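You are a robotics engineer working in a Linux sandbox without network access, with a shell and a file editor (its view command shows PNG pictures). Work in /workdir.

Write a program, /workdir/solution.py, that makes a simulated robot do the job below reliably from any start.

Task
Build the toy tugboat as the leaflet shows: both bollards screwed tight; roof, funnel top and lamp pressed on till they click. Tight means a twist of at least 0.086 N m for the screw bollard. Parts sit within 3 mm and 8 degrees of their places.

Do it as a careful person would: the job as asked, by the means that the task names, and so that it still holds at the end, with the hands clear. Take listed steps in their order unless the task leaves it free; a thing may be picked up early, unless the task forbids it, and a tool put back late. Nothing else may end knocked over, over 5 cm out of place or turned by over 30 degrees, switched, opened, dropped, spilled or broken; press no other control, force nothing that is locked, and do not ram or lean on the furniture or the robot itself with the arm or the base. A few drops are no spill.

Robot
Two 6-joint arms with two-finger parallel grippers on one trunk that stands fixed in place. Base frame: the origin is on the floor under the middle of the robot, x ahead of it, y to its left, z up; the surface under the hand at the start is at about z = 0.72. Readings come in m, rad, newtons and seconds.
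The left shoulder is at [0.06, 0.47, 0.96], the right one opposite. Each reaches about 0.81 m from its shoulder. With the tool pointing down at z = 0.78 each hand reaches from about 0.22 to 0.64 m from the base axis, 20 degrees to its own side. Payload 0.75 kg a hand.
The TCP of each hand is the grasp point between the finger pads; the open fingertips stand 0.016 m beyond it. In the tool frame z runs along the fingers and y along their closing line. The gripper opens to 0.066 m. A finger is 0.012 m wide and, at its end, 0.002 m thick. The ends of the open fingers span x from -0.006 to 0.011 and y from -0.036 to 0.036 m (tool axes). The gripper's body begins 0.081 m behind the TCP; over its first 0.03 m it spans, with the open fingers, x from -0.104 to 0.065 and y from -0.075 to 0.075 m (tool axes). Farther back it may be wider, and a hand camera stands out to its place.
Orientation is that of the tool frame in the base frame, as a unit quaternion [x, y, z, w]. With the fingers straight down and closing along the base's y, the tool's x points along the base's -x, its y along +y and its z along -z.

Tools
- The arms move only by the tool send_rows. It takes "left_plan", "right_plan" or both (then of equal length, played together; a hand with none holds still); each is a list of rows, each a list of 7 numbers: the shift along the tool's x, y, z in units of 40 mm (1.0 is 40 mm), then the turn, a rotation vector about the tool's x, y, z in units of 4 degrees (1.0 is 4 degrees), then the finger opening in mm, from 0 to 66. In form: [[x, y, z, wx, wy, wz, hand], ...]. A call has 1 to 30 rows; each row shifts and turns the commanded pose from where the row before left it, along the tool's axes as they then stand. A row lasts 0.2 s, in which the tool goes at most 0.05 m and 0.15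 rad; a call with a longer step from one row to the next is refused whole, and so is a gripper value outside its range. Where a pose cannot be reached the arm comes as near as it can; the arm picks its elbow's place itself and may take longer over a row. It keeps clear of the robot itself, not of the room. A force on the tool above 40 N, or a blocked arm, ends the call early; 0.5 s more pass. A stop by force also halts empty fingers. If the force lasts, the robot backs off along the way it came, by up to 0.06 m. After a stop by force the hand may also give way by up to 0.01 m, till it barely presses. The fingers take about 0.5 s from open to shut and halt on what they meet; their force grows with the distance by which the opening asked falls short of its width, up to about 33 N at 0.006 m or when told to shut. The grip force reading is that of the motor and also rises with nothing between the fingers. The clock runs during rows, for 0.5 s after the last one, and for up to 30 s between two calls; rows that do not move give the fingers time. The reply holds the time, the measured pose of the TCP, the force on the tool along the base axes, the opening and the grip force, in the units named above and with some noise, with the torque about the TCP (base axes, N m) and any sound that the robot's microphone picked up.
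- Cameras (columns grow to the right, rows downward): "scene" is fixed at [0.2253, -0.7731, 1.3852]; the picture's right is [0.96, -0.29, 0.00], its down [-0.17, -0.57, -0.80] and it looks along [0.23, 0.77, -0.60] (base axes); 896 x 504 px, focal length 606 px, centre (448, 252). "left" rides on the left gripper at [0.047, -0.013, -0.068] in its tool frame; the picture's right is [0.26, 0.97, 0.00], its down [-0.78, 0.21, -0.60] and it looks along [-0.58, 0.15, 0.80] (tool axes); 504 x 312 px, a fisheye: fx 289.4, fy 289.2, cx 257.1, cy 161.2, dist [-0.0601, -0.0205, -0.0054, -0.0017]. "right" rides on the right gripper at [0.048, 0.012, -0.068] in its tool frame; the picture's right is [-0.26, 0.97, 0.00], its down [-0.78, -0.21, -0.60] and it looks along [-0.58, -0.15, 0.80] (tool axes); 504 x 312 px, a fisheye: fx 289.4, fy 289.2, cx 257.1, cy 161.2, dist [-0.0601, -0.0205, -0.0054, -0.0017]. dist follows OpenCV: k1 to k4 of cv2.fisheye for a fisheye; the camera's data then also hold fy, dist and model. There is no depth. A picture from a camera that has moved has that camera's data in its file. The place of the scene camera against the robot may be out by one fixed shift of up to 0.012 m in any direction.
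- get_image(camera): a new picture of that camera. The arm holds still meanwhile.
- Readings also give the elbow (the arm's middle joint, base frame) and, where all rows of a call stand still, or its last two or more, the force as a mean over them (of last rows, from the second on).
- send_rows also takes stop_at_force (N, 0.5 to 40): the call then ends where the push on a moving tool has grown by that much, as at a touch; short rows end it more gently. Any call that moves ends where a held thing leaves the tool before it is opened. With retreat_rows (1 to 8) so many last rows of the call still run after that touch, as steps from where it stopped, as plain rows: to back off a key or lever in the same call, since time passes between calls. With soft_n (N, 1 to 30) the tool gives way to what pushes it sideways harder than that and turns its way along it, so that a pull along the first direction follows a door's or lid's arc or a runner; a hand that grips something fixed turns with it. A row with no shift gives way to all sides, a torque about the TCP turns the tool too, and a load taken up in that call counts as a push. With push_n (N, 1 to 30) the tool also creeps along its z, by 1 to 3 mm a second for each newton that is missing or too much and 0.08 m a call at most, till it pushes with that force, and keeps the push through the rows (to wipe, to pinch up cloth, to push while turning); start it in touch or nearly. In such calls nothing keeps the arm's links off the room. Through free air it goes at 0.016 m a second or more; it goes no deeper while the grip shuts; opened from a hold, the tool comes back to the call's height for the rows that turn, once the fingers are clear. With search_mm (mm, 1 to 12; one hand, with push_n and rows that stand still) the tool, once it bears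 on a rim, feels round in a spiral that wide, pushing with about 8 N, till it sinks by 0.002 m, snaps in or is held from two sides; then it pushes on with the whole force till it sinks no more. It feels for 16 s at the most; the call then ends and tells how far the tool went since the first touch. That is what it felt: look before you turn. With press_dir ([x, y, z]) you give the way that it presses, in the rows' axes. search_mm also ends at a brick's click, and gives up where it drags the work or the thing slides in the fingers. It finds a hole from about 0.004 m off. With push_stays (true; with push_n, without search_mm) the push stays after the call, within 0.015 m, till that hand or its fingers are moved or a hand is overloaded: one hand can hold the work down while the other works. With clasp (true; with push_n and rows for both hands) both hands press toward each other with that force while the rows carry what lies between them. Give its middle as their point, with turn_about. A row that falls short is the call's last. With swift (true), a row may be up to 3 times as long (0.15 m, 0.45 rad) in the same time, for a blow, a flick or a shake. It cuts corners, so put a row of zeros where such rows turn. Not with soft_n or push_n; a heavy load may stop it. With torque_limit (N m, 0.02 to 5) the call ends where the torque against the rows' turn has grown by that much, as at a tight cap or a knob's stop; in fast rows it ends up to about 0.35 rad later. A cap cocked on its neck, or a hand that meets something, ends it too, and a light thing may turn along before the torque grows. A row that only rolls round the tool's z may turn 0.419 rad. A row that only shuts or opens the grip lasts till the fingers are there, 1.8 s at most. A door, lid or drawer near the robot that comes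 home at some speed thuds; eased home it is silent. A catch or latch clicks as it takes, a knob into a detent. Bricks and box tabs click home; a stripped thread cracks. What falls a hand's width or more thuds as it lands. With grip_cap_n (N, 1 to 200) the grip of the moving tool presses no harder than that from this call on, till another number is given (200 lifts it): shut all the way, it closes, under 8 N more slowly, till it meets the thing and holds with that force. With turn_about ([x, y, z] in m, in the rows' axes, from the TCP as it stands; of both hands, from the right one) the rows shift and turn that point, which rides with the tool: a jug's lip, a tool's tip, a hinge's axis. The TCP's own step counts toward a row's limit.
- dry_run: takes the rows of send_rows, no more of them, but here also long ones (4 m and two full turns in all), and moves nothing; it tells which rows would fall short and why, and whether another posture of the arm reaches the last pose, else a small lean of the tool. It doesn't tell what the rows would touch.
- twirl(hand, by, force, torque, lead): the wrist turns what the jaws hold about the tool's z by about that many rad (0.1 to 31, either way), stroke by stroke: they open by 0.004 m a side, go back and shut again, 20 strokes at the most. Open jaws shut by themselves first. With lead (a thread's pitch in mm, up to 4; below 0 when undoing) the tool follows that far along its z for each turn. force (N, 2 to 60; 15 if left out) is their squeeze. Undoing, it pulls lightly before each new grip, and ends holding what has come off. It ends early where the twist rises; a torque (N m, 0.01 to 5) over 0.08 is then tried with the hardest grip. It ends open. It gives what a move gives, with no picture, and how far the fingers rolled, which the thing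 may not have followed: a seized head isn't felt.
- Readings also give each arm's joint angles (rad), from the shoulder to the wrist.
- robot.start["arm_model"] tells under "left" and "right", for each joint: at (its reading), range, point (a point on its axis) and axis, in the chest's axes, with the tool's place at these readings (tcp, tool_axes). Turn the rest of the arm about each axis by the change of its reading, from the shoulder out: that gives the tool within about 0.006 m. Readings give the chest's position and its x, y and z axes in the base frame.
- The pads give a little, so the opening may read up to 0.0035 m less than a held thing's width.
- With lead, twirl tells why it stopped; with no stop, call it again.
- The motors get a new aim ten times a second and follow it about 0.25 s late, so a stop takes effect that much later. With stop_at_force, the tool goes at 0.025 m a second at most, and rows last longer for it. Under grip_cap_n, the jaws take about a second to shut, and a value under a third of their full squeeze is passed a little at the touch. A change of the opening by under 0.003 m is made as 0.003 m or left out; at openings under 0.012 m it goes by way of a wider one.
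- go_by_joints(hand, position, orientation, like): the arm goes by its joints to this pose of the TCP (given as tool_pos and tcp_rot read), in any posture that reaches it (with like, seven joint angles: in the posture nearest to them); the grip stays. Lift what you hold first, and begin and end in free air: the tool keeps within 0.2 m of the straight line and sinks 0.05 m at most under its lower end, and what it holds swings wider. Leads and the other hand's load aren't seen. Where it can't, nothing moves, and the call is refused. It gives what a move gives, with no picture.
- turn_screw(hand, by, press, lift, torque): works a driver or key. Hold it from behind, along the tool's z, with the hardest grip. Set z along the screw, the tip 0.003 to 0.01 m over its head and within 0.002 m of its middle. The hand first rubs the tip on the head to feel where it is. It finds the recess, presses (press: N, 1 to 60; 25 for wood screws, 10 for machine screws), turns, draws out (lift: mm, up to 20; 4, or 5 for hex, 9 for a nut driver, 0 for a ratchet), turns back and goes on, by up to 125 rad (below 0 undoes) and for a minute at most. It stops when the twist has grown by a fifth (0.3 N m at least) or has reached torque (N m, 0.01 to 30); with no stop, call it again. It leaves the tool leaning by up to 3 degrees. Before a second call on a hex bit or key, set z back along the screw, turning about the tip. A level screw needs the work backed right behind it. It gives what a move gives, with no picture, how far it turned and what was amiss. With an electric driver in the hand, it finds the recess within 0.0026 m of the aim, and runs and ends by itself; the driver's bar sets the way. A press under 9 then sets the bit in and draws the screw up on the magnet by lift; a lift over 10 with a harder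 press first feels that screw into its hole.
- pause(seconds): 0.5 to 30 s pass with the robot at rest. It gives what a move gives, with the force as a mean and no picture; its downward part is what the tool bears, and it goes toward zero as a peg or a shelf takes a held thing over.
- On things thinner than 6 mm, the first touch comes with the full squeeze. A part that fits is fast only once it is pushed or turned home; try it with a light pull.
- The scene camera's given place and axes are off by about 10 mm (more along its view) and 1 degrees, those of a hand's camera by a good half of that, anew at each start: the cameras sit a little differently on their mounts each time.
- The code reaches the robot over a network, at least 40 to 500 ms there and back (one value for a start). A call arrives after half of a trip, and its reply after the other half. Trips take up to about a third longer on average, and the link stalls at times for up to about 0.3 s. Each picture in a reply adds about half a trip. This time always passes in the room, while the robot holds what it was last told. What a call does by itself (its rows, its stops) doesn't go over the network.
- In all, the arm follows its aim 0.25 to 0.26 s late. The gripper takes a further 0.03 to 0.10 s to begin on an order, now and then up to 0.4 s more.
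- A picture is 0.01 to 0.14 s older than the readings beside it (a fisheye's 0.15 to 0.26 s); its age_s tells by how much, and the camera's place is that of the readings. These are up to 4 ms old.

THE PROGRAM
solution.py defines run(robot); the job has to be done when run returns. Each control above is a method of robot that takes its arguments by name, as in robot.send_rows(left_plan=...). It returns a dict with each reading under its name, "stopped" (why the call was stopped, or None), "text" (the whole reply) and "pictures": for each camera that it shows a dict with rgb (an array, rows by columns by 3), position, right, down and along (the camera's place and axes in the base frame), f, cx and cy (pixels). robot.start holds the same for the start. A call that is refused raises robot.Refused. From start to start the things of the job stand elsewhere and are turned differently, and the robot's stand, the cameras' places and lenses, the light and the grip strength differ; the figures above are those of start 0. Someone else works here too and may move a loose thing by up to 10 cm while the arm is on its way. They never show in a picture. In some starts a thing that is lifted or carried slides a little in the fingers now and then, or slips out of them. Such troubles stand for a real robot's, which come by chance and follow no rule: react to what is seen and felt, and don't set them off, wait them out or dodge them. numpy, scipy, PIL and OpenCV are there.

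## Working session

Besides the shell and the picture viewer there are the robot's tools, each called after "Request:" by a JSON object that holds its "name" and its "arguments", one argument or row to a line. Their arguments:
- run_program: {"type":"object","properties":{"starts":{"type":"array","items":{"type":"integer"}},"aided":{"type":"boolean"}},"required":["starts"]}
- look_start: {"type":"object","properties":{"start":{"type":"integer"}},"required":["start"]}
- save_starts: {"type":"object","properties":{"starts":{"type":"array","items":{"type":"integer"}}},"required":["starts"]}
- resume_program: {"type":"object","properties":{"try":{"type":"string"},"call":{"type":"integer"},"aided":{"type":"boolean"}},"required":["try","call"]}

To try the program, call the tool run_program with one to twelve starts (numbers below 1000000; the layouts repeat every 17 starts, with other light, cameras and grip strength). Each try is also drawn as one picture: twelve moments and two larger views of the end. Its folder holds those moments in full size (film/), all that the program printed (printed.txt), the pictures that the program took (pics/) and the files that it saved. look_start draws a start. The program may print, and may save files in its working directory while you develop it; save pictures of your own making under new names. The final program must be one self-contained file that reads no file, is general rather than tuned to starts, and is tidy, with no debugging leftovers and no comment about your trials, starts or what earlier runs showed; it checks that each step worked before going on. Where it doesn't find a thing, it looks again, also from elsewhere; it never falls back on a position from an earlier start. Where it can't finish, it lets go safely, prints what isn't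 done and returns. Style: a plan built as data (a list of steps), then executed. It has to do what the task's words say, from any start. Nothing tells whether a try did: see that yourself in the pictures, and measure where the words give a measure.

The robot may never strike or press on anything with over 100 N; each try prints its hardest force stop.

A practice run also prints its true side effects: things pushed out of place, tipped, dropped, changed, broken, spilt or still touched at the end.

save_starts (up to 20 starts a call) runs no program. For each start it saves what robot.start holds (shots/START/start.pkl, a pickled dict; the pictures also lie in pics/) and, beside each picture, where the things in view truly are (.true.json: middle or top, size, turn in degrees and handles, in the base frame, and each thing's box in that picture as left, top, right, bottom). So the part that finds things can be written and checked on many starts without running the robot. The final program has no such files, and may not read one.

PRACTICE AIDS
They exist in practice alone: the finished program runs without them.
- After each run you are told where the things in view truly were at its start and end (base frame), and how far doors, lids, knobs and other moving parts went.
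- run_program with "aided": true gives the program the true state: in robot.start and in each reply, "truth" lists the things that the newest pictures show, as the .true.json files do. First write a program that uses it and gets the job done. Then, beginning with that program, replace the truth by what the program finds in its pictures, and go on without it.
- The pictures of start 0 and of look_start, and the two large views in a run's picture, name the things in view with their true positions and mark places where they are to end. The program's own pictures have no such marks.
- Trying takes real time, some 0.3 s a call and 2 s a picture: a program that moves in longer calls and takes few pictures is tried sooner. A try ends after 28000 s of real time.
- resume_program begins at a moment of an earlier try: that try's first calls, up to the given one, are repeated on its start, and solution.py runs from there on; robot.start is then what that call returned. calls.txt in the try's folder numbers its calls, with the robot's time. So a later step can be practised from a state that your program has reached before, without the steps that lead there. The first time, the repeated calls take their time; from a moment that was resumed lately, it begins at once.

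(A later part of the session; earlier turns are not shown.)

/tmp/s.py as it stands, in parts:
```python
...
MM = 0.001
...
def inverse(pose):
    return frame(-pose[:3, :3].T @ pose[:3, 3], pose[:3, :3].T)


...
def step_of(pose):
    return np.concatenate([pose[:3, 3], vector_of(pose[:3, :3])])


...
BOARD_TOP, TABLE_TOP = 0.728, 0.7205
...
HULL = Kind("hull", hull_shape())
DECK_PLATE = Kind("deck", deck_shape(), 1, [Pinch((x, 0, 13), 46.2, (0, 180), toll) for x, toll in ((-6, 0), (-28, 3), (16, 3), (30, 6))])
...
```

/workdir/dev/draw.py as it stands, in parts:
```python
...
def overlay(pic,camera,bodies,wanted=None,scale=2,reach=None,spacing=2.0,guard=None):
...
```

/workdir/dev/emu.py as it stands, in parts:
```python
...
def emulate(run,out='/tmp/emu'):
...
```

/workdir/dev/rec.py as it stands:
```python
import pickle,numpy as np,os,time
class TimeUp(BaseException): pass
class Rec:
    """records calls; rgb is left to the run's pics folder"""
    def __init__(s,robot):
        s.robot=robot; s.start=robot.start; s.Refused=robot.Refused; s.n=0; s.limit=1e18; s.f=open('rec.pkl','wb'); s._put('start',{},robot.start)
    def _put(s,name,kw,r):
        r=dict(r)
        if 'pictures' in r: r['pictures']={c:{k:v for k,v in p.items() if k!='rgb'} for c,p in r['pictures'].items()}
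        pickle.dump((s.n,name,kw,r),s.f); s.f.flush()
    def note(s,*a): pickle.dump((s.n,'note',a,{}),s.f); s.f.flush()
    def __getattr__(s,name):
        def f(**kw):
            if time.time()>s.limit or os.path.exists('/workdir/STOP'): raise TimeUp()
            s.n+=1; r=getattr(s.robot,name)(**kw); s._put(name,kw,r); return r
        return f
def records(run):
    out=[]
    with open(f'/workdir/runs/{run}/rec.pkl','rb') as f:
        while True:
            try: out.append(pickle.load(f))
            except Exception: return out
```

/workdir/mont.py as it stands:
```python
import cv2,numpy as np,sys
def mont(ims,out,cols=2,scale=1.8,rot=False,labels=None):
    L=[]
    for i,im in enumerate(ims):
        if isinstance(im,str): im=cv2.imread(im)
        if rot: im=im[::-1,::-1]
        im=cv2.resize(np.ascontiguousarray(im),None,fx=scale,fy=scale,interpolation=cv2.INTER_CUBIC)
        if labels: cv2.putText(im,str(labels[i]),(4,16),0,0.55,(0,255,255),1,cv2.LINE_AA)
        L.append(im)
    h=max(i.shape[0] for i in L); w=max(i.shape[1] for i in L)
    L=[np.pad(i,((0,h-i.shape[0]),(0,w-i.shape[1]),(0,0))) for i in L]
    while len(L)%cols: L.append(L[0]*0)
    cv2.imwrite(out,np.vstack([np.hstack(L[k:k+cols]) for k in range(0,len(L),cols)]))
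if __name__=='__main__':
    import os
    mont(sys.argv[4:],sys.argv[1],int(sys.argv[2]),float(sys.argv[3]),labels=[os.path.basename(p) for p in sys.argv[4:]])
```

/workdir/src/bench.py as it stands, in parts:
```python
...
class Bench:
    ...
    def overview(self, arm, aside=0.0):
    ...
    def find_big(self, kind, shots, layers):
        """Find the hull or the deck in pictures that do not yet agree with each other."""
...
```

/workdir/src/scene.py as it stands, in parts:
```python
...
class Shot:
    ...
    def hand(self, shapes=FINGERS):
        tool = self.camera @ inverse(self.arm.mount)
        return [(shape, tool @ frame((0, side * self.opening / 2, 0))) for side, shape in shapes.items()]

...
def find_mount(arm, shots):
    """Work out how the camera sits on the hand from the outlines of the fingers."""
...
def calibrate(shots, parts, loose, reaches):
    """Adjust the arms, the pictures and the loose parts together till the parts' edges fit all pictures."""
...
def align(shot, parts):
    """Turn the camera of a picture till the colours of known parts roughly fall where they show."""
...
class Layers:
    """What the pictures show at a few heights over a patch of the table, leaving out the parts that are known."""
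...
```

```bash
cd /workdir; cat src/bench.py
```

```text
from scene import *
# ---------------------------------------------------------------- what stands on the table

ROUGH = np.array([30 * MM, 30 * MM, 10 * MM, 0.04, 0.04, 0.3])
NEARBY = FLAT * (0.2, 0.2, 1, 1, 1, 0.3)
DRIFT = np.array([1.2 * MM] * 3 + [0.006] * 3)
OVERVIEWS = ((0.29, -5, 66), (0.33, 5, 30), (0.33, 5, 10), (0.38, 14, 66))
SURVEY = ((-0.1, 0.05), (0.07, 0.07), (0.04, 0.25), (-0.15, 0.25))
BOARD_IN_HULL = frame((-0.018, -0.06, 0))
UNKNOWN = Part(Kind("unknown", Shape().box((0, 800), (-600, 600), (0, 90), "table")), frame((0.1, 0, BOARD_TOP)))
PLAIN, SURE, FAIR, LIKELY = 1.0, 0.9, 0.78, 0.68
NOTHING, END_FOR_END, OBLONG = np.zeros((0, 3)), frame(rot=rot_z(np.pi)), (DECK_PLATE, CABIN_BOX)


def overlap(one, other):
    """Whether the middle of either part lies within the other, and the one does not just lie on a part of the boat."""
    if other.fitted and one.middle[2] > height_map([other], one.middle[:2], (1, 1), MM, 0)[0, 0] + MM:
        return False
    inside = [carry(inverse(a.pose), b.middle) for a, b in ((one, other), (other, one))]
    return any(((point > part.shape.low - 2 * MM) & (point < part.shape.high + 2 * MM)).all()
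               for point, part in zip(inside, (one, other)) if part.shape.radius < 0.1)


def play(part):
    """How far a part may stand from where it is thought to be."""
    turn = 0.35 * MM / part.shape.radius
    if part.kind in (HULL, BOARD):
        return np.array([0.15 * MM] * 3 + [turn / 2] * 3)
    return np.array([0.5 * MM, 0.5 * MM, 0.3 * MM, turn, turn, turn]) * (1 if part.fitted else (1, 1, 0.7, 0.3, 0.3, 1))


def turn_about(shots, parts, part):
    """Take a part to lie end for end if it then suits the pictures plainly better; tells whether it does."""
    others = [other for other in parts if other is not part]
    kept, turned = (Part(part.kind, pose) for pose in (part.pose, part.pose @ END_FOR_END))
    worths = [merit(shots, others, trial, NEARBY, (14, 8, 5, 3, 2))[0] for trial in (kept, turned)]
    note('  about?', part.kind.name, worths)  #DEV
    if worths[1] > worths[0] + 0.1:
        part.pose = turned.pose
    return part.pose is turned.pose


def suspects(layers, shots, known, kind, rest, count, usual):
    """Places where parts of this kind may lie in this way, flat as usual or leaning on something, each with its merit."""
    on_end, found = abs(kind.rests[rest][2, 2]) > 0.9, []
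    turns = (0, np.pi) if kind.repeats == 1 or not on_end else (0, QUARTER) if kind.repeats == 2 else (0,)
    for score, pose in layers.guesses(kind, rest, count + 6):
        if score < 0.1 or len(found) > count and sum(worth > SURE for worth, _ in found) >= count:
            break
        parts = [Part(kind, spun(pose, turn, carry(pose, kind.shape.middle))) for turn in turns]
        trials = [(merit(nearest(shots, part.middle, 5), known, part, NEARBY)[0], part) for part in parts]
        worth, part = max(trials, key=lambda trial: trial[0])
        if 0.3 < worth < 1.05 and not usual:
            leaning = Part(kind, part.pose)
            better = merit(nearest(shots, part.middle, 5), known, leaning, LEANING, (12, 8, 6, 5, 3, 2))[0] - 0.15
            worth, part = (better, leaning) if better > worth else (worth, part)
        found.append((worth, part))
    return found


def leaners(layers, shots, known, kind):
    """Places where a part of this kind may lie propped on something, each with its merit."""
    found, big = [], kind is DECK_PLATE
    for score, pose in sorted(propped(shots, known, layers, kind), key=lambda flock: -flock[0])[:4]:
        for way in (pose, pose @ END_FOR_END)[:(score > 10) * (2 if kind in OBLONG else 1)]:
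            part = Part(kind, way)
            worth, count = merit(shots, known, part, LEANING * np.repeat([1 + 2 * big, 1], 3), (26, 20) * big + (14, 10, 6, 3, 2))
            found.append((worth - 0.15 - 0.2 * (count < 70), part))
    return found


class Bench:
    """All that is known of the things on the table, and the moves that serve to look at them."""

    def __init__(self, link):
        self.arms, self.parts, self.missing = link.arms, [], list(KIT)
        self.hull, self.board, self.leads, self.ghosts, self.blocked = None, None, [], [], []

    def loose(self, kind):
        return [part for part in self.parts if part.kind is kind and not part.fitted]

    def leaflet_foot(self, along):
        """How far ahead the leaflet may begin at some places along the table: behind the hull, and behind any part that lies there."""
        x, y = self.hull.pose[:2, 3] + (0.14, 0.05) if self.hull else (0.6, 0)
        foot = np.where(np.abs(along - y) < 0.3, x, 1.0)
        for part in self.parts:
            if not part.fitted and part.middle[0] > x - 0.025:
                foot = np.maximum(foot, (part.middle[0] + part.shape.radius + 0.015) * (np.abs(along - part.middle[1]) < 0.08))
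        return foot

    def ground(self, *without, wary=False, coming=()):
        """The free space; a wary one also keeps above anything that has not been found."""
        return Ground([part for part in self.parts if part not in without] + [UNKNOWN] * wary + list(coming), self.leaflet_foot)

    def travel(self, arm, joints, ground, load=NOTHING):
        """Take an arm, with the points of its load, to some joint angles; the other one makes way first."""
        other = self.arms[arm is self.arms[0]]
        if np.abs(other.joints - other.rest).max() > 0.1:
            self.park(other)
        self.go(arm, joints, ground, load)

    def climb(self, arm):
        """Raise an empty hand over all that may stand on the table unseen."""
        short = BOARD_TOP + UNKNOWN.shape.high[2] + 0.015 - carry(arm.pose, hand_points(arm, arm.opening))[:, 2].min()
        if short > 0.01:
            self.go(arm, raised(arm, arm.joints, arm.pose[2, 3] + short), self.ground())

    def park(self, arm):
        if self.missing:
            self.climb(arm)
        self.go(arm, arm.rest, self.ground(wary=bool(self.missing)))

    def go(self, arm, joints, ground, load=NOTHING):
        """Take an arm to some joint angles. Fingers that are to open wider do so at the end; they close only above all things."""
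        arm.trim, grip = np.eye(4), arm.grip
        if not len(load) and grip < arm.opening - 3 * MM:
            sweep = np.concatenate([paired(FINGER_POINTS, opening) for opening in np.linspace(grip, arm.opening, 6)])
            if ground.room(arm.pose[None], sweep)[0] < 3:
                arm.grip = arm.opening
                note('  !clear first', ground.room(arm.pose[None], sweep)[0], ground.depth(arm.pose[None], sweep)[0] / MM)  #DEV
                self.go(arm, raised(arm, arm.joints, arm.pose[2, 3] + ground.depth(arm.pose[None], sweep)[0]), ground)
        points = np.concatenate([hand_points(arm, arm.opening if len(load) else min(grip, arm.opening)), load])
        if np.abs(joints - arm.joints).max() > 2e-3:
            path = low_route(arm, ground, joints, points) if len(load) else None
            if path is None:
                stops = route(arm, ground, joints, points)
                path = np.concatenate([arm.path_to(a, b) for a, b in zip(stops, stops[1:])])
            else: note('  low route', len(path), np.array([arm.pose_at(q)[2, 3] - BOARD_TOP for q in path[::2]]) / MM)  #DEV
            arm.get_in_step()
            arm.grip = grip if grip < arm.opening + 3 * MM else arm.opening
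            arm.follow(path, settle=2)
        arm.set_grip(grip)

    def look(self, arm, *doubtful, spread=DRIFT, host=None):
        """Take a picture, and correct the arm's reading by the parts in it that are not in doubt.

        The places of the boat and of the `host` are corrected too, and a loose part that is plainly not there counts as lost."""
        shot, poses = Shot(arm, arm.photograph()), {part: part.pose for part in self.parts}
        boat = [part for part in self.parts if part.fitted and part is not self.board]
        plays = {part: play(part) for part in self.parts if part not in doubtful}
        shares, motion = register(shot, self.parts, plays, boat, spread, (8, 4, 2))
        shot.shares = {part: share for part, (share, count) in shares.items() if count >= 40}
        shot.moved = step_of(inverse(motion @ poses[host]) @ host.pose) if host else None  #DEV
        for part, pose in poses.items():
            part.pose = part.pose if part is host else motion @ pose if part in boat else pose
        shot.moved = shot.moved, 'boat', step_of(inverse(self.board.pose @ inverse(BOARD_IN_HULL)) @ self.hull.pose)[[0, 1, 5]] / (MM, MM, np.pi / 180)  #DEV
        arm.trim = shot.camera @ inverse(arm.mount) @ inverse(arm.pose) @ arm.trim
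        shot.quality = np.median(list(shot.shares.values()) or [0])  #DEV
        if np.median(list(shot.shares.values()) or [0]) > 0.45:
            for part, share in shot.shares.items():
                if share < 0.2 and not part.fitted and agreement([shot], around(self.parts, part), part) < 0.12:
                    note('  audit', part.kind.name, share, shot)  #DEV
                    self.lose(part)
        return shot

    def visit(self, arm, target, distances):
        """Bring the camera before a spot from several sides in turn."""
        ground, eyes = self.ground(wary=True), []
        self.climb(arm)
        for distance in distances:
            for further in (0.0, 0.04, 0.08, 0.13):
                joints = viewpoint(arm, ground, target, distance + further, eyes)
                if joints is not None:
                    arm.grip = WIDE_OPEN
                    self.travel(arm, joints, ground)
                    eyes.append((arm.pose @ arm.mount)[:3, 3])
                    yield
                    break

    def overview(self, arm, aside=0.0):
        shots = []
        for x, tilt, opening in OVERVIEWS:
            pose = frame((x, (aside - 0.03) * arm.mirror, 1.04), tool_turn(0, np.radians(tilt)))
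            if not shots or np.abs(arm.joints_at(pose) - arm.joints).max() > 0.05:
                self.travel(arm, arm.joints_at(pose), self.ground(wary=True))
            arm.set_grip(opening * MM)
            shots.append(Shot(arm, arm.photograph()))
        return shots

    def find_big(self, kind, shots, layers):
        """Find the hull or the deck in pictures that do not yet agree with each other."""
        pose, trials = layers.guesses(kind, 0, 1)[0][1], []
        for turn in (0, np.pi):
            parts = [Part(kind, spun(pose, turn, pose[:3, 3])) for _ in shots]
            scores = [np.prod(fit([shot], [part], [part], ROUGH, (20, 14, 10, 6, 3, 2))) for shot, part in zip(shots, parts)]
            trials.append((sum(scores), parts[np.argmax(scores)].pose))
        pose = max(trials, key=lambda trial: trial[0])[1]
        return Part(kind, frame((*pose[:2, 3], BOARD_TOP), rot_z(heading(pose))))

    def get_bearings(self, arm):
        """Calibrate an arm on the hull and the deck, from another place if they do not show well."""
        for aside in (0.0, -0.08, 0.06):
            arm.base, arm.zero = arm.shoulder.copy(), np.zeros(6)
            shots, parts = self.overview(arm, aside), self.parts
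            if find_mount(arm, shots) < 0.5:
                continue
            if not parts:
                layers = Layers(shots, [], (0.1, -0.4), (0.75, 0.4), 4 * MM, BOARD_TOP)
                parts = [self.find_big(kind, shots, layers) for kind in (HULL, DECK_PLATE)]
            for shot in shots:
                align(shot, parts)
            if np.median(calibrate(shots, parts, [] if self.parts else parts, (20, 14, 10, 7, 5, 3))) > 0.4:
                self.parts, self.hull, self.hull.fitted = parts, parts[0], True
                return shots
        raise Setback("the hull and the deck do not show")

    def survey(self):
        """Look the whole table over with both hands, calibrating them on the way, and find the parts."""
        self.parts, self.missing, self.hull, everything = [], list(KIT), None, []
        for arm in self.arms:
            shots = self.get_bearings(arm)
            for count, (ahead, aside) in enumerate(SURVEY):
                for _ in self.visit(arm, self.hull.pose[:3, 3] + (ahead, 0.015 - aside * arm.mirror, 0.01), (0.28, 0.22)):
                    shots.append(Shot(arm, arm.photograph()))
                    if count < 2:
                        align(shots[-1], self.parts)
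                        calibrate(shots, self.parts, [], (10, 5))
            everything += shots
            for part in self.parts:
                turn_about(nearest(everything, part.middle, 6), self.parts, part)
        calibrate(everything, self.parts, self.parts, (8, 5, 3))
        self.board = Part(BOARD, self.hull.pose @ BOARD_IN_HULL)
        self.board.fitted = True
        self.parts.append(self.board)
        middle = self.hull.pose[:2, 3]
        for usual in (True, False):
            doubtful = self.search(everything, middle - (0.3, 0.42), middle + (0.2, 0.45), SURE, usual)
        calibrate(everything, self.parts, self.parts, (5, 3, 2))
        self.check(doubtful)
        self.seek(everywhere=True)

    def search(self, shots, low, high, least, usual=False, fallen=False):
        """Find missing parts in pictures of a patch of the table; gives the doubtful finds.

        They lie as they usually do, or flat in any way; if they have `fallen`, they may also lie propped on something."""
        if not self.missing or not shots:
            return []
        layers, doubtful = Layers(shots, self.parts, low, high, 2 * MM), []
        found = [suspect for kind in dict.fromkeys(self.missing) for rest in range(len(kind.rests))
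                 if kind is not DECK_PLATE and (not usual or rest == (kind is LAMP))
                 for suspect in suspects(layers, shots, self.parts, kind, rest, self.missing.count(kind), usual)]
        for kind in dict.fromkeys(self.missing if fallen else ()):
            if all(worth < PLAIN for worth, part in found if part.kind is kind):
                found += leaners(layers, shots, self.parts, kind)
        found = [(worth, part) for worth, part in found if worth > PLAIN or not self.haunts(part)]
        for worth, part in sorted(found, key=lambda suspect: -suspect[0]):
            if worth > LIKELY - 0.15 and part.kind in self.missing and not any(overlap(part, other) for other in self.parts + doubtful):
                if worth > least:
                    part.merit = worth  #DEV
                    note('  found', part.kind.name, worth, part.middle / MM, np.degrees(lean(part.pose)))  #DEV
                    self.add(part)
                else:
                    note('  doubtful', part.kind.name, worth, part.middle / MM, np.degrees(lean(part.pose)))  #DEV
                    doubtful.append(part)
        return doubtful

    def search_round(self, spot, reach, distances, least):
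        arms = self.arms[::1 if spot[1] < 0 else -1]
        for arm in arms:
            shots = [self.look(arm) for _ in self.visit(arm, spot, distances)]
            note('  seek', spot / MM, [kind.name for kind in self.missing], *shots)  #DEV
            if len(shots) > 1:
                return self.search(shots, spot[:2] - reach, spot[:2] + reach, least, fallen=True)
        return []

    def check(self, doubtful):
        """Take a close look at the likeliest of some doubtful finds."""
        for part in doubtful[:3]:
            if part.kind in self.missing:
                self.search_round(part.middle, part.shape.radius + 0.04, (0.2, 0.18, 0.18), FAIR)

    def seek(self, everywhere=False):
        """Look for the missing parts where they were last seen, and then, if asked, all over the table."""
        spots = [self.hull.pose[:3, 3] + (x, y, 0.01) for y in (0.1, -0.08, 0.29, -0.27) for x in (-0.13, 0.07)] * everywhere
        while self.missing and (self.leads or spots):
            self.check(self.search_round((self.leads or spots).pop(0), 0.15, (0.28, 0.24, 0.22), SURE))
        self.leads = []
        for ghost in self.ghosts[::-1] * everywhere:
            if ghost.kind in self.missing:
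                self.add(ghost)

    def haunts(self, part):
        """Whether a part lies where an earlier find could not be gripped, which may have been a picture on the leaflet."""
        return any(ghost.kind is part.kind and overlap(part, ghost) for ghost in self.ghosts)

    def add(self, part):
        self.missing.remove(part.kind)
        self.parts.append(part)

    def lose(self, part, spot=None):
        """Forget where a part is, and note where to look for it first."""
        if part in self.parts:
            self.parts.remove(part)
            self.missing.append(part.kind)
            self.leads.append(np.append((part.middle if spot is None else spot)[:2], BOARD_TOP + 0.015))
```

```bash
cd /workdir; cat src/vis.py; sed -n 1,200p src/scene.py
```

```text
from geo import *
# ---------------------------------------------------------------- pictures

def evened(rgb):
    """A picture with its grain smoothed, and sharpened if it is blurred: smoothing then does little more to its strong edges."""
    soft, broad = (cv2.GaussianBlur(rgb.astype(np.float32), (0, 0), width) for width in (0.6, 2.0))
    steep, gentle = (np.hypot(*np.gradient(each[:, 60:-60].mean(2))) for each in (soft, broad))
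    ridge = gentle > np.maximum(0.93 * cv2.dilate(gentle, np.ones((3, 3))), 6)
    crispness = np.median(cv2.dilate(steep, np.ones((3, 3)))[ridge] / gentle[ridge]) if ridge.any() else np.inf
    return np.maximum(soft + np.float32(np.clip(3.2 * (2.15 - crispness), 0, 1.4)) * (soft - cv2.GaussianBlur(soft, (0, 0), 1.2)), 0)


class Picture:
    """One picture of a hand camera with its fisheye lens."""

    def __init__(self, data):
        self.soft = evened(data["rgb"])
        self.size = np.array(self.soft.shape[1::-1])
        self.odds = None
        self.focal = np.array([data["f"], data["fy"]])
        self.centre = np.array([data["cx"], data["cy"]])
        self.dist = np.array(data["dist"])
        self.given = frame(data["position"], Rotation.from_matrix(
            np.column_stack([data["right"], data["down"], data["along"]])).as_matrix())
        self.angles = np.linspace(0, 1.35, 600)
        self.bent = self._bend(self.angles)

    def _bend(self, angle):
        k, square = self.dist, angle * angle
        return angle * (1 + square * (k[0] + square * (k[1] + square * (k[2] + square * k[3]))))

    def project(self, points):
        """Pixels of points given in the camera's frame."""
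        off_axis = np.maximum(np.hypot(points[..., 0], points[..., 1]), 1e-9)
        angle = np.arctan2(off_axis, points[..., 2])
        bent = np.where(angle < 1.3, self._bend(np.minimum(angle, 1.3)), angle)
        return self.centre + self.focal * points[..., :2] * (bent / off_axis)[..., None]

    def rays(self, pixels):
        flat = (np.asarray(pixels, float) - self.centre) / self.focal
        bent = np.maximum(np.linalg.norm(flat, axis=-1), 1e-9)
        angle = np.interp(bent, self.bent, self.angles)
        return np.concatenate([flat * (np.sin(angle) / bent)[..., None], np.cos(angle)[..., None]], -1)

    def holds(self, pixels, margin=2.0):
        framed = ((pixels >= margin) & (pixels <= self.size - 1 - margin)).all(-1)
        return framed & (np.linalg.norm((pixels - self.centre) / self.focal, axis=-1) < 0.93)

    def colours(self, pixels):
        pixels = np.asarray(pixels, np.float32)
        flat = pixels.reshape(-1, 2)
        padded = np.zeros((-(-len(flat) // 256) * 256 + 256, 2), np.float32)
        padded[:len(flat)] = flat
        found = cv2.remap(self.soft, padded.reshape(-1, 256, 2), None, cv2.INTER_CUBIC, borderMode=cv2.BORDER_REPLICATE)
        return found.reshape(-1, 3)[:len(flat)].reshape(pixels.shape[:-1] + (3,))

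    def board_colour(self):
        """The colour in which the board shows, or None if too little of it does."""
        pixels = self.soft[::3, ::3].reshape(-1, 3)
        tint = np.log(pixels[:, ::2] + 8) - np.log(pixels[:, 1:2] + 8)
        board = (tint[:, 0] < -0.14) & (np.abs(tint[:, 1]) < 0.16) & (pixels[:, 1] > 50)
        if board.mean() < 0.02:
            return None
        board = (np.abs(tint - np.median(tint[board], 0)).max(1) < 0.07) & (pixels[:, 1] > 50)
        return np.median(pixels[board], 0)

    def sort_hues(self, board):
        """Work out for every other pixel how likely each paint is."""
        logs = np.log(cv2.resize(self.soft, None, fx=0.5, fy=0.5, interpolation=cv2.INTER_AREA) * (PAINTS["teal"] / board) + 8)
        features = np.stack([logs.mean(2), logs[..., 0] - logs[..., 1], logs[..., 2] - logs[..., 1]], -1)[:, :, None]
        table = np.array(list(HUES.values()), np.float32)
        distance = (((features.astype(np.float32) - table[:, 0::2]) / table[:, 1::2]) ** 2).sum(3)
        odds = (1 + distance / 8) ** -5.5 / table[:, 1::2].prod(1) ** 0.5
        self.odds = (255 * odds / (odds.sum(2, keepdims=True) + 0.02)).astype(np.uint8)

    def hues(self, pixels):
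        cell = np.clip((pixels + 0.5) / 2, 0, self.size // 2 - 1).astype(int)
        return self.odds[cell[..., 1], cell[..., 0]]


def render(camera, bodies, rays):
    """Depth, body index, shaded colour and hue that a camera would see along its rays; bodies are (shape, pose)."""
    depth, owner, hue = np.full(len(rays), np.inf), np.full(len(rays), -1), np.full(len(rays), -1)
    colour = np.tile(np.array(PAINTS["table"], np.float32), (len(rays), 1))
    for index, (shape, pose) in enumerate(bodies):
        local = inverse(pose) @ camera
        reach, face = shape.cast(local[:3, 3], rays @ local[:3, :3].T)
        nearer = np.flatnonzero(reach < depth)
        upward = shape.normals[face[nearer]] @ pose[2, :3]
        mirrors = (shape.paints[face[nearer]] == HUE_OF["steel"]) & (upward < 0.5)
        depth[nearer], owner[nearer], hue[nearer] = reach[nearer], index, np.where(mirrors, -1, shape.paints[face[nearer]])
        colour[nearer] = shape.colours[face[nearer]] * np.where(mirrors, 0.36, 0.72 + 0.28 * upward)[:, None]
    return depth, owner, colour, hue


class Edges:
    """Points on the visible edges of one body in one picture, and where the picture shows them."""

    def __init__(self, **fields):
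        self.__dict__.update(fields)

    def only(self, keep):
        return Edges(**{k: v[keep] if isinstance(v, np.ndarray) else v for k, v in self.__dict__.items()})


def expected_edges(picture, camera, bodies, wanted, spacing=4.0, guard=None):
    """For each wanted body, its edges that should show, with the colour step expected across them."""
    found = []
    for index in wanted:
        shape, pose = bodies[index]
        local = inverse(camera) @ pose
        edge, fraction = shape.outline(inverse(local)[:3, 3], spacing / picture.focal[0])
        points, tangents = shape.on_edges(edge, fraction)
        seen = carry(local, points)
        pixels = picture.project(seen)
        along = unit(picture.project(carry(local, points + tangents * 1e-4)) - pixels)
        edges = Edges(body=index, edge=edge, fraction=fraction, points=points, pixels=pixels,
                      normals=along[:, ::-1] * (1, -1), depth=np.linalg.norm(seen, axis=1))
        keep = picture.holds(pixels, 3.0) & (seen[:, 2] > 0)
        if guard is not None:
            cell = np.clip(np.round(pixels).astype(int), 0, picture.size - 1)
            keep &= ~guard[cell[:, 1], cell[:, 0]]
        found.append(edges.only(keep))
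    if not found:
        return []
    probes = np.concatenate([e.pixels[:, None] + e.normals[:, None] * np.array([-1.3, -0.25, 0.25, 1.3])[:, None]
                             for e in found])
    depth, owner, colour, _ = render(camera, bodies, picture.rays(probes.reshape(-1, 2)))
    depth, owner, colour = depth.reshape(-1, 4), owner.reshape(-1, 4), colour.reshape(-1, 4, 3)
    start = 0
    for k, edges in enumerate(found):
        part = slice(start, start + len(edges.depth))
        start = part.stop
        beyond, mine = depth[part] - edges.depth[:, None], owner[part] == edges.body
        slack = 0.0008 + 0.012 * edges.depth[:, None]
        touching = (mine & (np.abs(beyond) < 2 * slack))[:, 1:3].any(1)
        open_view = (beyond[:, 1:3].max(1) > -0.5 * slack[:, 0]) & ((beyond > -slack) | mine).all(1)
        gap = np.clip(np.minimum(beyond[:, 2], 1) - np.minimum(beyond[:, 1], 1), -0.008, 0.008) / 0.008
        gap = np.where(np.abs(gap) > 0.3, gap, 0)[:, None]
        before, after = colour[part, 0] * (1 + 0.2 * np.minimum(gap, 0)), colour[part, 3] * (1 - 0.2 * np.maximum(gap, 0))
        edges.step, edges.border = after - before, mine[:, 0] != mine[:, 3]
        plain = (np.abs(colour[part, 0] - colour[part, 1]).max(1) < 25) & (np.abs(colour[part, 2] - colour[part, 3]).max(1) < 25)
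        edges.plain = plain
        found[k] = edges.only(touching & open_view & (np.linalg.norm(edges.step, axis=1) > 14))
    return found


def match_edges(picture, edges, reach):
    """Search across each expected edge for the colour step that suits it best."""
    steps = np.arange(-reach - 1.0, reach + 1.01, 0.5)
    lines = edges.pixels[:, None] + edges.normals[:, None] * steps[:, None]
    side = edges.normals[:, None, ::-1] * (1, -1)
    profile = (picture.colours(lines - side) + picture.colours(lines) + picture.colours(lines + side)) / 3
    slope = profile[:, 2:] - profile[:, :-2]
    steps = steps[1:-1]
    way = unit(edges.step)[:, None]
    rise = (slope * way).sum(2)
    stray = np.linalg.norm(slope - rise[..., None] * way, axis=2)
    peak = np.zeros_like(rise, bool)
    peak[:, 1:-1] = (rise[:, 1:-1] >= rise[:, :-2]) & (rise[:, 1:-1] > rise[:, 2:])
    due = np.linalg.norm(edges.step, axis=1)[:, None] * 0.3
    merit = np.minimum(rise - 0.5 * stray, due + 0.2 * rise) * np.exp(-0.5 * (steps / (0.8 * reach)) ** 2)
    merit = np.where(peak & picture.holds(lines[:, 1:-1], 1.0), merit, -1)
    best = np.clip(merit.argmax(1), 1, len(steps) - 2)
    row = np.arange(len(best))
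    low, top, high = rise[row, best - 1], rise[row, best], rise[row, best + 1]
    offset = steps[best] + 0.25 * np.clip((low - high) / np.minimum(low - 2 * top + high, -1e-6), -1, 1)
    edges.offset = offset
    edges.target = edges.pixels + edges.normals * offset[:, None]
    edges.weight = np.where((merit[row, best] > 0) & (top > np.maximum(2.0, 0.2 * due[:, 0])), top ** 2 / (top ** 2 + 64), 0)
    edges.weight *= np.where(edges.plain, 1, 0.4)
    return edges


def edge_terms(picture, local, edges, scale):
    """Residuals in pixels, their derivatives by a small motion of the body in its own frame, and robust weights."""
    seen = carry(local, edges.points)
    pixels = picture.project(seen)
    miss = ((pixels - edges.target) * edges.normals).sum(1)
    slope = np.stack([((picture.project(seen + 1e-6 * axis) - pixels) * edges.normals).sum(1) / 1e-6
                      for axis in local[:3, :3].T], 1)
    weight = edges.weight / (1 + (miss / scale) ** 2) ** 2
    return miss, np.hstack([slope, cross(edges.points, slope)]), weight
from space import *
# ---------------------------------------------------------------- what the cameras tell

FLAT = np.array([30 * MM, 30 * MM, 1e-6, 1e-6, 1e-6, 1.0])
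LEANING = np.array([6 * MM] * 3 + [0.2] * 3)
SLACK = np.array([0.35 * MM] * 3 + [0.002] * 3)
IN_CRADLE = np.array([1 * MM, 1 * MM, 1e-6, 1e-6, 1e-6, 0.008])
ARM_SPREAD = np.array([0.01] * 3 + [0.03] * 3 + [0.001] + [0.03] * 5)
KNUCKLES = {side: Shape().box((-32, 29), sorted((side * 9, side * 45)), (-81, -39), "finger").done() for side in (-1, 1)}


class Shot:
    """A picture with the joint angles at which it was taken."""

    def __init__(self, arm, picture):
        self.arm, self.picture, self.joints, self.opening = arm, picture, arm.joints.copy(), arm.opening
        self.slack, self.masks = np.eye(4), None
        self.slack = inverse(self.camera) @ arm.trim @ self.camera
        board = picture.board_colour()
        arm.board_colour = arm.board_colour if board is None else board
        picture.sort_hues(arm.board_colour)

    @property
    def camera(self):
        return self.arm.base @ linkage(self.joints + self.arm.zero)[2] @ self.arm.mount @ self.slack

    def hand(self, shapes=FINGERS):
        tool = self.camera @ inverse(self.arm.mount)
        return [(shape, tool @ frame((0, side * self.opening / 2, 0))) for side, shape in shapes.items()]

    def sketch(self, bodies):
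        """The distance and the hue of the bodies at every third pixel."""
        cells = np.stack(np.meshgrid(*(np.arange(1, size, 3) for size in self.picture.size)), -1)
        depth, _, _, hue = render(self.camera, bodies, self.picture.rays(cells.reshape(-1, 2)))
        return depth.reshape(cells.shape[:2]), hue.reshape(cells.shape[:2])

    def guard(self, held=False):
        """The pixels that the hand may cover; a held part is seen up to the very fingers."""
        if self.masks is None:
            masks = [np.isfinite(self.sketch(self.hand(shapes))[0]).repeat(3, 0).repeat(3, 1) for shapes in (KNUCKLES, FINGERS)]
            self.masks = [cv2.dilate(mask.astype(np.uint8), np.ones((9, 9))) > 0 for mask in (masks[0] | masks[1], masks[0])]
        return self.masks[held]

    def shows(self, point):
        seen = carry(inverse(self.camera), point)
        pixel = self.picture.project(seen)
        return seen[2] > 0 and self.picture.holds(pixel, 8) and not self.guard()[int(pixel[1]), int(pixel[0])]

    def edges(self, parts, wanted, reach, spacing=3.0, held=False):
        bodies = [(part.shape, part.pose) for part in parts] + self.hand()
        found = expected_edges(self.picture, self.camera, bodies, [parts.index(part) for part in wanted], spacing, self.guard(held))
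        return [(part, match_edges(self.picture, edges, reach)) for part, edges in zip(wanted, found) if len(edges.depth)]


def in_frame(terms, pose, target):
    """Turn derivatives by a motion in the frame `pose` into those by a motion in the frame `target`."""
    local = inverse(target) @ pose
    shift = terms[:, :3] @ local[:3, :3].T
    return np.hstack([shift, terms[:, 3:] @ local[:3, :3].T + cross(local[:3, 3], shift)])


def find_mount(arm, shots):
    """Work out how the camera sits on the hand from the outlines of the fingers."""
    shifts = (np.array(list(np.ndindex(15, 15, 19))) - (7, 7, 9)) * (2, 2, 2.5) * MM
    score, arm.mount = np.zeros(len(shifts)), arm.nominal_mount

    def outlines(shot):
        fingers = [(shape, frame((0, side * shot.opening / 2, 0))) for side, shape in FINGERS.items()]
        found = expected_edges(shot.picture, arm.mount, fingers, (0, 1), 3.0)
        return [(inverse(arm.mount) @ pose, edges.only(edges.border)) for (_, pose), edges in zip(fingers, found)]

    for shot in shots:
        grey = np.log(shot.picture.soft.max(2) + 5)
        bright = cv2.GaussianBlur(np.clip(grey, *np.percentile(grey, (20, 50))), (0, 0), 1.5)
        for _, edges in outlines(shot):
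            edges = edges.only((edges.points[:, 2] > -0.025) & (np.arange(len(edges.depth)) % 2 == 0))
            for way in (-1, 1):
                points = shot.picture.rays(edges.pixels + way * 6 * edges.normals) * edges.depth[:, None]
                cell = np.clip(shot.picture.project(points - shifts[:, None]).astype(int), 0, shot.picture.size - 1)
                score += way * bright[cell[..., 1], cell[..., 0]] @ np.sign(edges.step[:, 0])
    arm.mount = arm.nominal_mount @ frame(shifts[score.argmax()])
    prior = np.diag(np.repeat([0.01, 0.015], 3) ** -2.0)
    for reach in (12, 8, 6, 4, 3, 2, 2):
        normal, pull, fits = prior.copy(), prior @ step_of(inverse(arm.nominal_mount) @ arm.mount), []
        for shot in shots:
            for local, edges in outlines(shot):
                miss, slope, weight = edge_terms(shot.picture, local, match_edges(shot.picture, edges, reach), max(0.6, 0.35 * reach))
                slope = -in_frame(slope, local, np.eye(4))
                normal, pull = normal + slope.T @ (slope * weight[:, None]), pull + slope.T @ (weight * miss)
                fits.extend((np.abs(miss) < 0.8) & (weight > 0))
        arm.mount = arm.mount @ nudge(-np.linalg.solve(normal, pull))
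    return np.mean(fits)


def calibrate(shots, parts, loose, reaches):
    """Adjust the arms, the pictures and the loose parts together till the parts' edges fit all pictures."""
    arms = list(dict.fromkeys(shot.arm for shot in shots))
    places, size = {}, 0
    for thing, count in [(arm, 12) for arm in arms] + [(thing, 6) for thing in shots + loose]:
        places[thing], size = np.arange(size, size + count), size + count
    for reach in reaches:
        found = [(shot, part, edges) for shot in shots for part, edges in shot.edges(parts, parts, reach, 4.0 + reach / 4)]
        for scale in (max(0.8, 0.6 * reach), max(0.6, 0.3 * reach)):
            spread, pull = np.zeros(size), np.zeros(size)
            for arm in arms:
                spread[places[arm]], pull[places[arm]] = ARM_SPREAD, np.append(step_of(inverse(arm.shoulder) @ arm.base), arm.zero)
            for shot in shots:
                spread[places[shot]], pull[places[shot]] = SLACK * max(1, reach / 6), step_of(shot.slack)
            for part in loose:
                spread[places[part]] = FLAT * (0.2, 0.2, 1, 1, 1, 0.2)
            normal, pull, chains, fits = np.diag(spread ** -2), pull / spread ** 2, {}, {shot: [0] for shot in shots}
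            for shot in shots:
                axes, pivots, _ = linkage(shot.joints + shot.arm.zero)
                joints = np.hstack([cross(pivots, axes), axes])
                chains[shot] = shot.camera, np.vstack([np.eye(6), joints]).T
            for shot, part, edges in found:
                camera, chain = chains[shot]
                miss, slope, weight = edge_terms(shot.picture, inverse(camera) @ part.pose, edges, scale)
                terms = [-in_frame(slope, part.pose, shot.arm.base) @ chain, -in_frame(slope, part.pose, camera)]
                index = [places[shot.arm], places[shot]]
                if part in loose:
                    terms.append(in_frame(slope, part.pose, frame(part.pose[:3, 3])))
                    index.append(places[part])
                terms, index, weight = np.hstack(terms), np.concatenate(index), weight / max(1, reach / 3) ** 2
                normal[np.ix_(index, index)] += terms.T @ (terms * weight[:, None])
                pull[index] += terms.T @ (weight * miss)
                fits[shot].extend((np.abs(miss) < 0.8) & (weight > 0))
            step = -np.linalg.solve(normal, pull)
            for arm in arms:
                arm.base, arm.zero = arm.base @ nudge(step[places[arm][:6]]), arm.zero + step[places[arm][6:]]
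            for shot in shots:
                shot.slack = shot.slack @ nudge(step[places[shot]])
            for part in loose:
                part.pose = frame(part.pose[:3, 3] + step[places[part][:3]], rot_of(step[places[part][3:]]) @ part.pose[:3, :3])
    return np.array([np.mean(fits[shot]) for shot in shots])


def fit(shots, parts, moving, spread, reaches, about=None, held=False):
    """Move some parts as one body till their edges fit the pictures; gives the share of edges that do, and their number."""
    about = frame(moving[0].middle) if about is None else about
    first, total, fits = [part.pose for part in moving], np.zeros(6), []
    for reach in reaches:
        found = [(shot, shot.camera, part, edges) for shot in shots for part, edges in shot.edges(parts, moving, reach, 2.0, held)]
        for scale in (max(0.8, 0.6 * reach), max(0.7, 0.4 * reach), max(0.6, 0.25 * reach)):
            normal, pull, fits = np.diag(spread ** -2.0), total / spread ** 2, []
            doubt = max(1, reach / 2) * max(1, sum(len(entry[3].depth) for entry in found) / 300)
            for shot, camera, part, edges in found:
                miss, slope, weight = edge_terms(shot.picture, inverse(camera) @ part.pose, edges, scale)
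                slope, weight = in_frame(slope, part.pose, shifted(about, about[:3, :3] @ total[:3])), weight / doubt
                normal, pull = normal + slope.T @ (slope * weight[:, None]), pull + slope.T @ (weight * miss)
                fits.extend((np.abs(miss) < 0.9) & (weight > 0))
            total = total - np.linalg.solve(normal, pull)
            for part, pose in zip(moving, first):
                part.pose = about @ nudge(total) @ inverse(about) @ pose
    for part, pose in zip(moving, first):
        if part.kind.repeats == ROUND:
            part.pose = part.pose @ frame(rot=rot_z(-step_of(inverse(pose) @ part.pose)[5]))
    return np.sum(fits) / (len(fits) + 5), len(fits)


def register(shot, parts, plays, boat, spread, reaches):
    """Move the camera of a picture, the parts of the boat as one, and each known part within its play, till their edges fit.

    Gives for each part that shows the share of its edges that fit and their number, and the motion of the boat."""
    known, slack, keel = list(plays), shot.slack, frame(boat[0].middle)
    first, middles = [part.pose for part in known], [frame(part.middle) for part in known]
    spreads = np.concatenate([spread, IN_CRADLE, *plays.values()])
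    total, shares = np.zeros(len(spreads)), {}
    for reach in reaches:
        found, shares = shot.edges(parts, known, reach, 2.0), {}
        for scale in (max(0.8, 0.6 * reach), max(0.7, 0.4 * reach), max(0.6, 0.25 * reach)):
            firm = spreads ** -2.0 * np.where(np.arange(len(spreads)) < 12, 1, max(1, reach / 3) ** 2)
            normal, pull, camera = np.diag(firm), total * firm, shot.camera
            for part, edges in found:
                miss, slope, weight = edge_terms(shot.picture, inverse(camera) @ part.pose, edges, scale)
                terms = np.hstack([-in_frame(slope, part.pose, camera), in_frame(slope, part.pose, keel) * (part in boat),
                                   in_frame(slope, part.pose, frame(part.middle))])
                index = np.append(np.arange(12), np.arange(12, 18) + 6 * known.index(part))
                shares[part] = np.mean((np.abs(miss) < 0.9) & (weight > 0)), len(miss)
                weight = weight / max(1, reach / 2) / (1 + len(miss) / 150)
                normal[np.ix_(index, index)] += terms.T @ (terms * weight[:, None])
                pull[index] += terms.T @ (weight * miss)
            total = total - np.linalg.solve(normal, pull)
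            shot.slack, motion = slack @ nudge(total[:6]), keel @ nudge(total[6:12]) @ inverse(keel)
            for part, pose, middle, step in zip(known, first, middles, total.reshape(-1, 6)[2:]):
                part.pose = (motion if part in boat else np.eye(4)) @ middle @ nudge(step) @ inverse(middle) @ pose
    return shares, motion


def align(shot, parts):
    """Turn the camera of a picture till the colours of known parts roughly fall where they show."""
    _, hue = shot.sketch([(part.shape, part.pose) for part in parts])
    hue = np.where(cv2.dilate((hue >= 0).astype(np.uint8), np.ones((13, 13))) > 0, np.maximum(hue, HUE_OF["teal"]), -1)
    row, column = np.nonzero((hue >= 0) & ~shot.guard()[1::3, 1::3])
    row, column = (index[::len(index) // 1200 + 1] for index in (row, column))
    if len(row) < 200:
        return
    rays, best = shot.picture.rays(np.column_stack([column, row]) * 3 + 1), np.zeros(3)
    for step, count in ((0.03, 9), (0.01, 7)):
        turns = best + (np.array(list(np.ndindex(count, count, count))) - count // 2) * step
```

```bash
cd /workdir; ls runs/048_start124/pics | head -40; cat runs/048_start124/printed.txt; cat dev/harness.py
```

```text
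000_left.json
000_left.png
000_right.json
000_right.png
000_scene.json
000_scene.png
006_right.json
006_right.png
011_right.json
011_right.png
013_right.json
013_right.png
018_right.json
018_right.png
021_right.json
021_right.png
026_right.json
026_right.png
028_right.json
028_right.png
033_right.json
033_right.png
034_right.json
034_right.png
036_right.json
036_right.png
039_right.json
039_right.png
041_right.json
041_right.png
045_right.json
045_right.png
050_right.json
050_right.png
052_right.json
052_right.png
057_right.json
057_right.png
060_right.json
060_right.png
survey: the hull and the deck do not show
survey: the hull and the deck do not show
survey: the hull and the deck do not show
survey: the hull and the deck do not show
survey: the hull and the deck do not show
survey: the hull and the deck do not show
survey: the hull and the deck do not show
Giving up: survey keeps going wrong.
Not done: aft ballast weight, fore ballast weight, deck, aft bollard, fore bollard, port barrel, starboard barrel, port life ring, starboard life ring, cabin, lower red funnel ring, white funnel ring, upper red funnel ring, funnel top, wheelhouse, roof, mast, pennant, lamp, paddle wheel.
"""dev harness: logging, overlays and state pickles"""
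import sys; sys.path[:0]=['/workdir/src','/workdir/dev','/workdir']
import job as jobmod,pickle,time,os,traceback
from job import *
from rec import Rec,TimeUp
from draw import overlay
np.set_printoptions(linewidth=250,suppress=True,legacy='1.25',precision=2)
U=np.array([MM]*3+[np.pi/180]*3)
KINDS={k.name:k for k in KIT+[HULL,DECK_PLATE,BOARD]}
class H: job=None; robot=None; base=0; log=None
def fmt(x):
    if isinstance(x,Shot):
        n=H.robot.n+H.base; B=H.job.bench
        cv2.imwrite(f'o{n:04d}.jpg',overlay(x.picture,x.camera,[(p.shape,p.pose) for p in B.parts]+x.hand(),reach=2,spacing=3.0)); 
        pickle.dump(dict(side=x.arm.side,camera=x.camera,mount=x.arm.mount,opening=x.opening,parts=[(p.kind.name,p.pose) for p in B.parts]),open(f'o{n:04d}.pkl','wb'))
        return f'o{n:04d}'
    if isinstance(x,np.ndarray): return '['+' '.join(f'{v:.1f}' for v in (x/U if x.shape==(6,) else x.ravel()))+']'
    if isinstance(x,list): return '['+','.join(fmt(v) for v in x)+']'
    if isinstance(x,tuple): return '/'.join(fmt(v) for v in x)
    if isinstance(x,(float,np.floating)): return f'{x:.2f}'
    return str(x)
def note(*a):
    H.log and H.log.write(f'{H.robot.n+H.base:4d} '+' '.join(fmt(x) for x in a)+'\n'); H.log and H.log.flush()
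for m in list(sys.modules.values()):
    if getattr(m,'__file__',None) and '/workdir/src' in m.__file__: m.note=note
def save(job,tag):
    B=job.bench; P=B.parts; ix=lambda p:None if p is None else P.index(p); n=H.robot.n+H.base
    st=dict(n=n,arms=[{k:v for k,v in a.__dict__.items() if k!='link'} for a in B.arms],parts=[(p.kind.name,p.pose,p.fitted) for p in P],missing=[k.name for k in B.missing],
        hull=ix(B.hull),board=ix(B.board),leads=B.leads,done={k:ix(p) for k,p in job.fitted.items() if p in P},hand={k:v for k,v in job.hand.__dict__.items() if k not in('bench','arm','part')},arm=job.hand.arm and job.hand.arm.side,part=ix(job.hand.part))
    pickle.dump(st,open(f'state{n:04d}.pkl','wb')); note('== saved',tag)
def restore(job,path):
    st=pickle.load(open(path,'rb')); B=job.bench; H.base=st['n']
    for a,d in zip(B.arms,st['arms']): a.__dict__.update(d)
    B.parts=[Part(KINDS[k],p) for k,p,f in st['parts']]
    for p,x in zip(B.parts,st['parts']): p.fitted=x[2]
    g=lambda i:None if i is None else B.parts[i]
    B.missing=[KINDS[k] for k in st['missing']]; B.hull,B.board=g(st['hull']),g(st['board']); B.leads=st.get('leads',[]); job.fitted={k:g(i) for k,i in st['done'].items()}
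    job.hand.__dict__.update(st['hand']); job.hand.part=g(st['part']); job.hand.arm=st['arm'] and [a for a in B.arms if a.side==st['arm']][0]
def begin(robot,state=None):
    H.robot=Rec(robot); H.log=open('log.txt','w'); H.job=job=Job(H.robot)
    if state: restore(job,state)
    open('base','w').write(str(H.base))
    return job
def dev_run(robot,skip=(),limit=100,state=None,until=None):
    """the real job, but a failed step does not end it"""
    job=begin(robot,state); H.robot.limit=time.time()+limit*60; t0=time.time()
    STEPS[:]=[s for s in STEPS if not any(k in s.name for k in skip)]
    if until: del STEPS[[s.name for s in STEPS].index(until)+1:]
    real=job.persist; bad=[]
    def persist(name,action,*a):
        if state and name in('survey','clearing the way'): return
        if a and a[0].host not in job.fitted or name in bad: return
        if name=='inspection': STEPS[:]=[s for s in STEPS if s.name in job.fitted]
        try: real(name,action,*a)
        except Exception as e:
            note('!!!! FAILED',name,str(e) if isinstance(e,Setback) else traceback.format_exc()); print('FAILED',name,repr(e)[:200]); bad.append(name)
            if name in('survey','deck') or len(bad)>3 or not isinstance(e,Setback): raise TimeUp()
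            if a:
                for q in job.bench.loose(a[0].kind):
                    if q.misfit(job.seat(a[0]))[0]<0.006: q.fitted=True
            try: job.hand.recover()
            except Exception: note('!!!! recover',traceback.format_exc()); raise TimeUp()
        note('time',name,round(job.link.reply['clock']),'real',round(time.time()-t0),'cpu',round(time.process_time())); save(job,name)
    job.persist=persist
    try: job.build(); persist('winding up',job.wind_up)
    except TimeUp: print('TIME UP')
    print('undone',[s.name for s in job.undone],'astray',[s.name for s in job.astray])
def inject(p,kinds=None):
    """now and then open the fingers in the middle of a carry"""
    real,real_call,seen=Bench.go,Link.call,{}
    rng=np.random.default_rng(int(time.time()*1e6)%2**31+os.getpid()); armed=[]
    def go(self,arm,joints,ground,load=NOTHING):
        part=H.job.hand.part
        if len(load) and part and seen.get(part.kind,0)<KIT.count(part.kind)+(part.kind is DECK_PLATE) and rng.random()<(p.get(part.kind.name,p['*'])):
            seen[part.kind]=seen.get(part.kind,0)+1; armed.append(arm)
        try: return real(self,arm,joints,ground,load)
        finally: armed.clear()
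    def call(self,name,**kw):
        if armed and name=='send_rows' and len(kw.get(armed[0].side+'_plan',[]))>4:
            arm=armed.pop(); rows=[list(r) for r in kw[arm.side+'_plan']]; k=int(rng.integers(1,len(rows)-2)); rows=rows[:k+3]
            for r in rows[k:]: r[6]=min(66,arm.opening/MM+6)
            real_call(self,name,**{arm.side+'_plan':rows}); real_call(self,name,**{arm.side+'_plan':[[0]*7]})
            note('!! INJECT',H.job.hand.part.kind.name,k,arm.pose[:3,3]/MM); arm.get_in_step(); raise Setback('injected drop')
        return real_call(self,name,**kw)
    Bench.go,Link.call=go,call
def lamp_trials(n):
    real,done=Hand.put,[]
    def put(self,step,place,host):
        if step.wobbly and not done:
            done.append(1); take_aim=self.bring(place,step.depth,step.marks,host)
            for k in range(n):
                if k: self.arm.ease_off(); self.come_down(self.goal,self.marks,step.depth+8*MM,step.depth+8*MM); take_aim()
                self.centre(0.5*MM,5); a=(carry(self.arm.pose,self.marks)-carry(self.goal,self.marks))[0]/MM
                self.lower(step.rests+2*MM,4*MM,6*MM,calm=True)
                note('  TRIAL',self.arm.side,a,(carry(self.arm.pose,self.marks)-carry(self.goal,self.marks))[0]/MM,np.degrees(lean(host.pose)))
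            self.arm.ease_off(); self.rise()
        return real(self,step,place,host)
    Hand.put=put
def lamp_scan():
    real,done=Hand.put,[]
    def put(self,step,place,host):
        if step.wobbly and not done:
            done.append(1); take_aim=self.bring(place,step.depth,step.marks,host); goal=self.goal; turn=rot_z(heading(goal))
            rel=lambda: turn.T@(carry(self.arm.pose,self.marks)-carry(goal,self.marks))[0]/MM
            note('  SCAN',self.arm.side,'tilt',np.degrees(np.arctan2(-goal[2,0],-goal[2,2])),'hold',step_of(frame(-PAD)@self.hold@frame((0,0,9.5*MM)))[:3]/MM)
            for k,d in enumerate((0,-1.5,1.5,-3,3,-4.5,-0.75,0.75,-2.25,2.25,-3.75)):
                self.goal=shifted(goal,turn@(d*MM,0,0))
                if k: self.arm.ease_off(); self.come_down(self.goal,self.marks,step.depth+6*MM,step.depth+6*MM)
                self.centre(0.5*MM,5); a=rel()
                self.lower(step.rests+1.5*MM,3*MM,5*MM,calm=True)
                note('  TRIAL',d,a,rel())
            self.arm.ease_off(); self.come_down(goal,self.marks,step.depth+9*MM,step.depth+9*MM); take_aim()
            note('  SCANNED',turn.T@(carry(self.goal,self.marks)-carry(goal,self.marks))[0]/MM)
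            self.rise()
        return real(self,step,place,host)
    Hand.put=put
```

```bash
cd /workdir; cat > dev/t97.py <<'E'
from emu import *
job=emulate('048_start124'); B=job.bench; arm=B.arms[0]; print(arm.side)
for aside in (0,-0.08,0.06):
    arm.base, arm.zero = arm.shoulder.copy(), np.zeros(6)
    shots=B.overview(arm,aside)
    print('mount',find_mount(arm,shots), step_of(inverse(arm.nominal_mount)@arm.mount)/U)
    for k,s in enumerate(shots):
        cv2.imwrite(f'/workdir/v/m{aside}_{k}.jpg',overlay(s.picture,s.camera,s.hand(),reach=2,spacing=3.0))
    layers = Layers(shots, [], (0.1, -0.4), (0.75, 0.4), 4 * MM, BOARD_TOP)
    parts = [B.find_big(kind, shots, layers) for kind in (HULL, DECK_PLATE)]
    for shot in shots: align(shot, parts)
    print(calibrate(shots, parts, parts, (20, 14, 10, 7, 5, 3)))
E
cd dev; python3 t97.py; cd ..; python3 mont.py v/a.png 2 1 v/m0_0.jpg v/m0_1.jpg v/m0_2.jpg v/m0_3.jpg
```

```text
right
mount 0.4317998385794996 [ 4.44  4.79  8.41 -0.66  0.66 -0.35]
[0.65 0.67 0.74 0.58]
mount 0.44129554655870445 [ 4.63  4.83  8.42 -0.59  0.49 -0.41]
[0.64 0.64 0.69 0.64]
mount 0.492344883158743 [ 4.49  4.94  8.2  -0.62  0.65 -0.27]
[0.22 0.23 0.23 0.23]
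```

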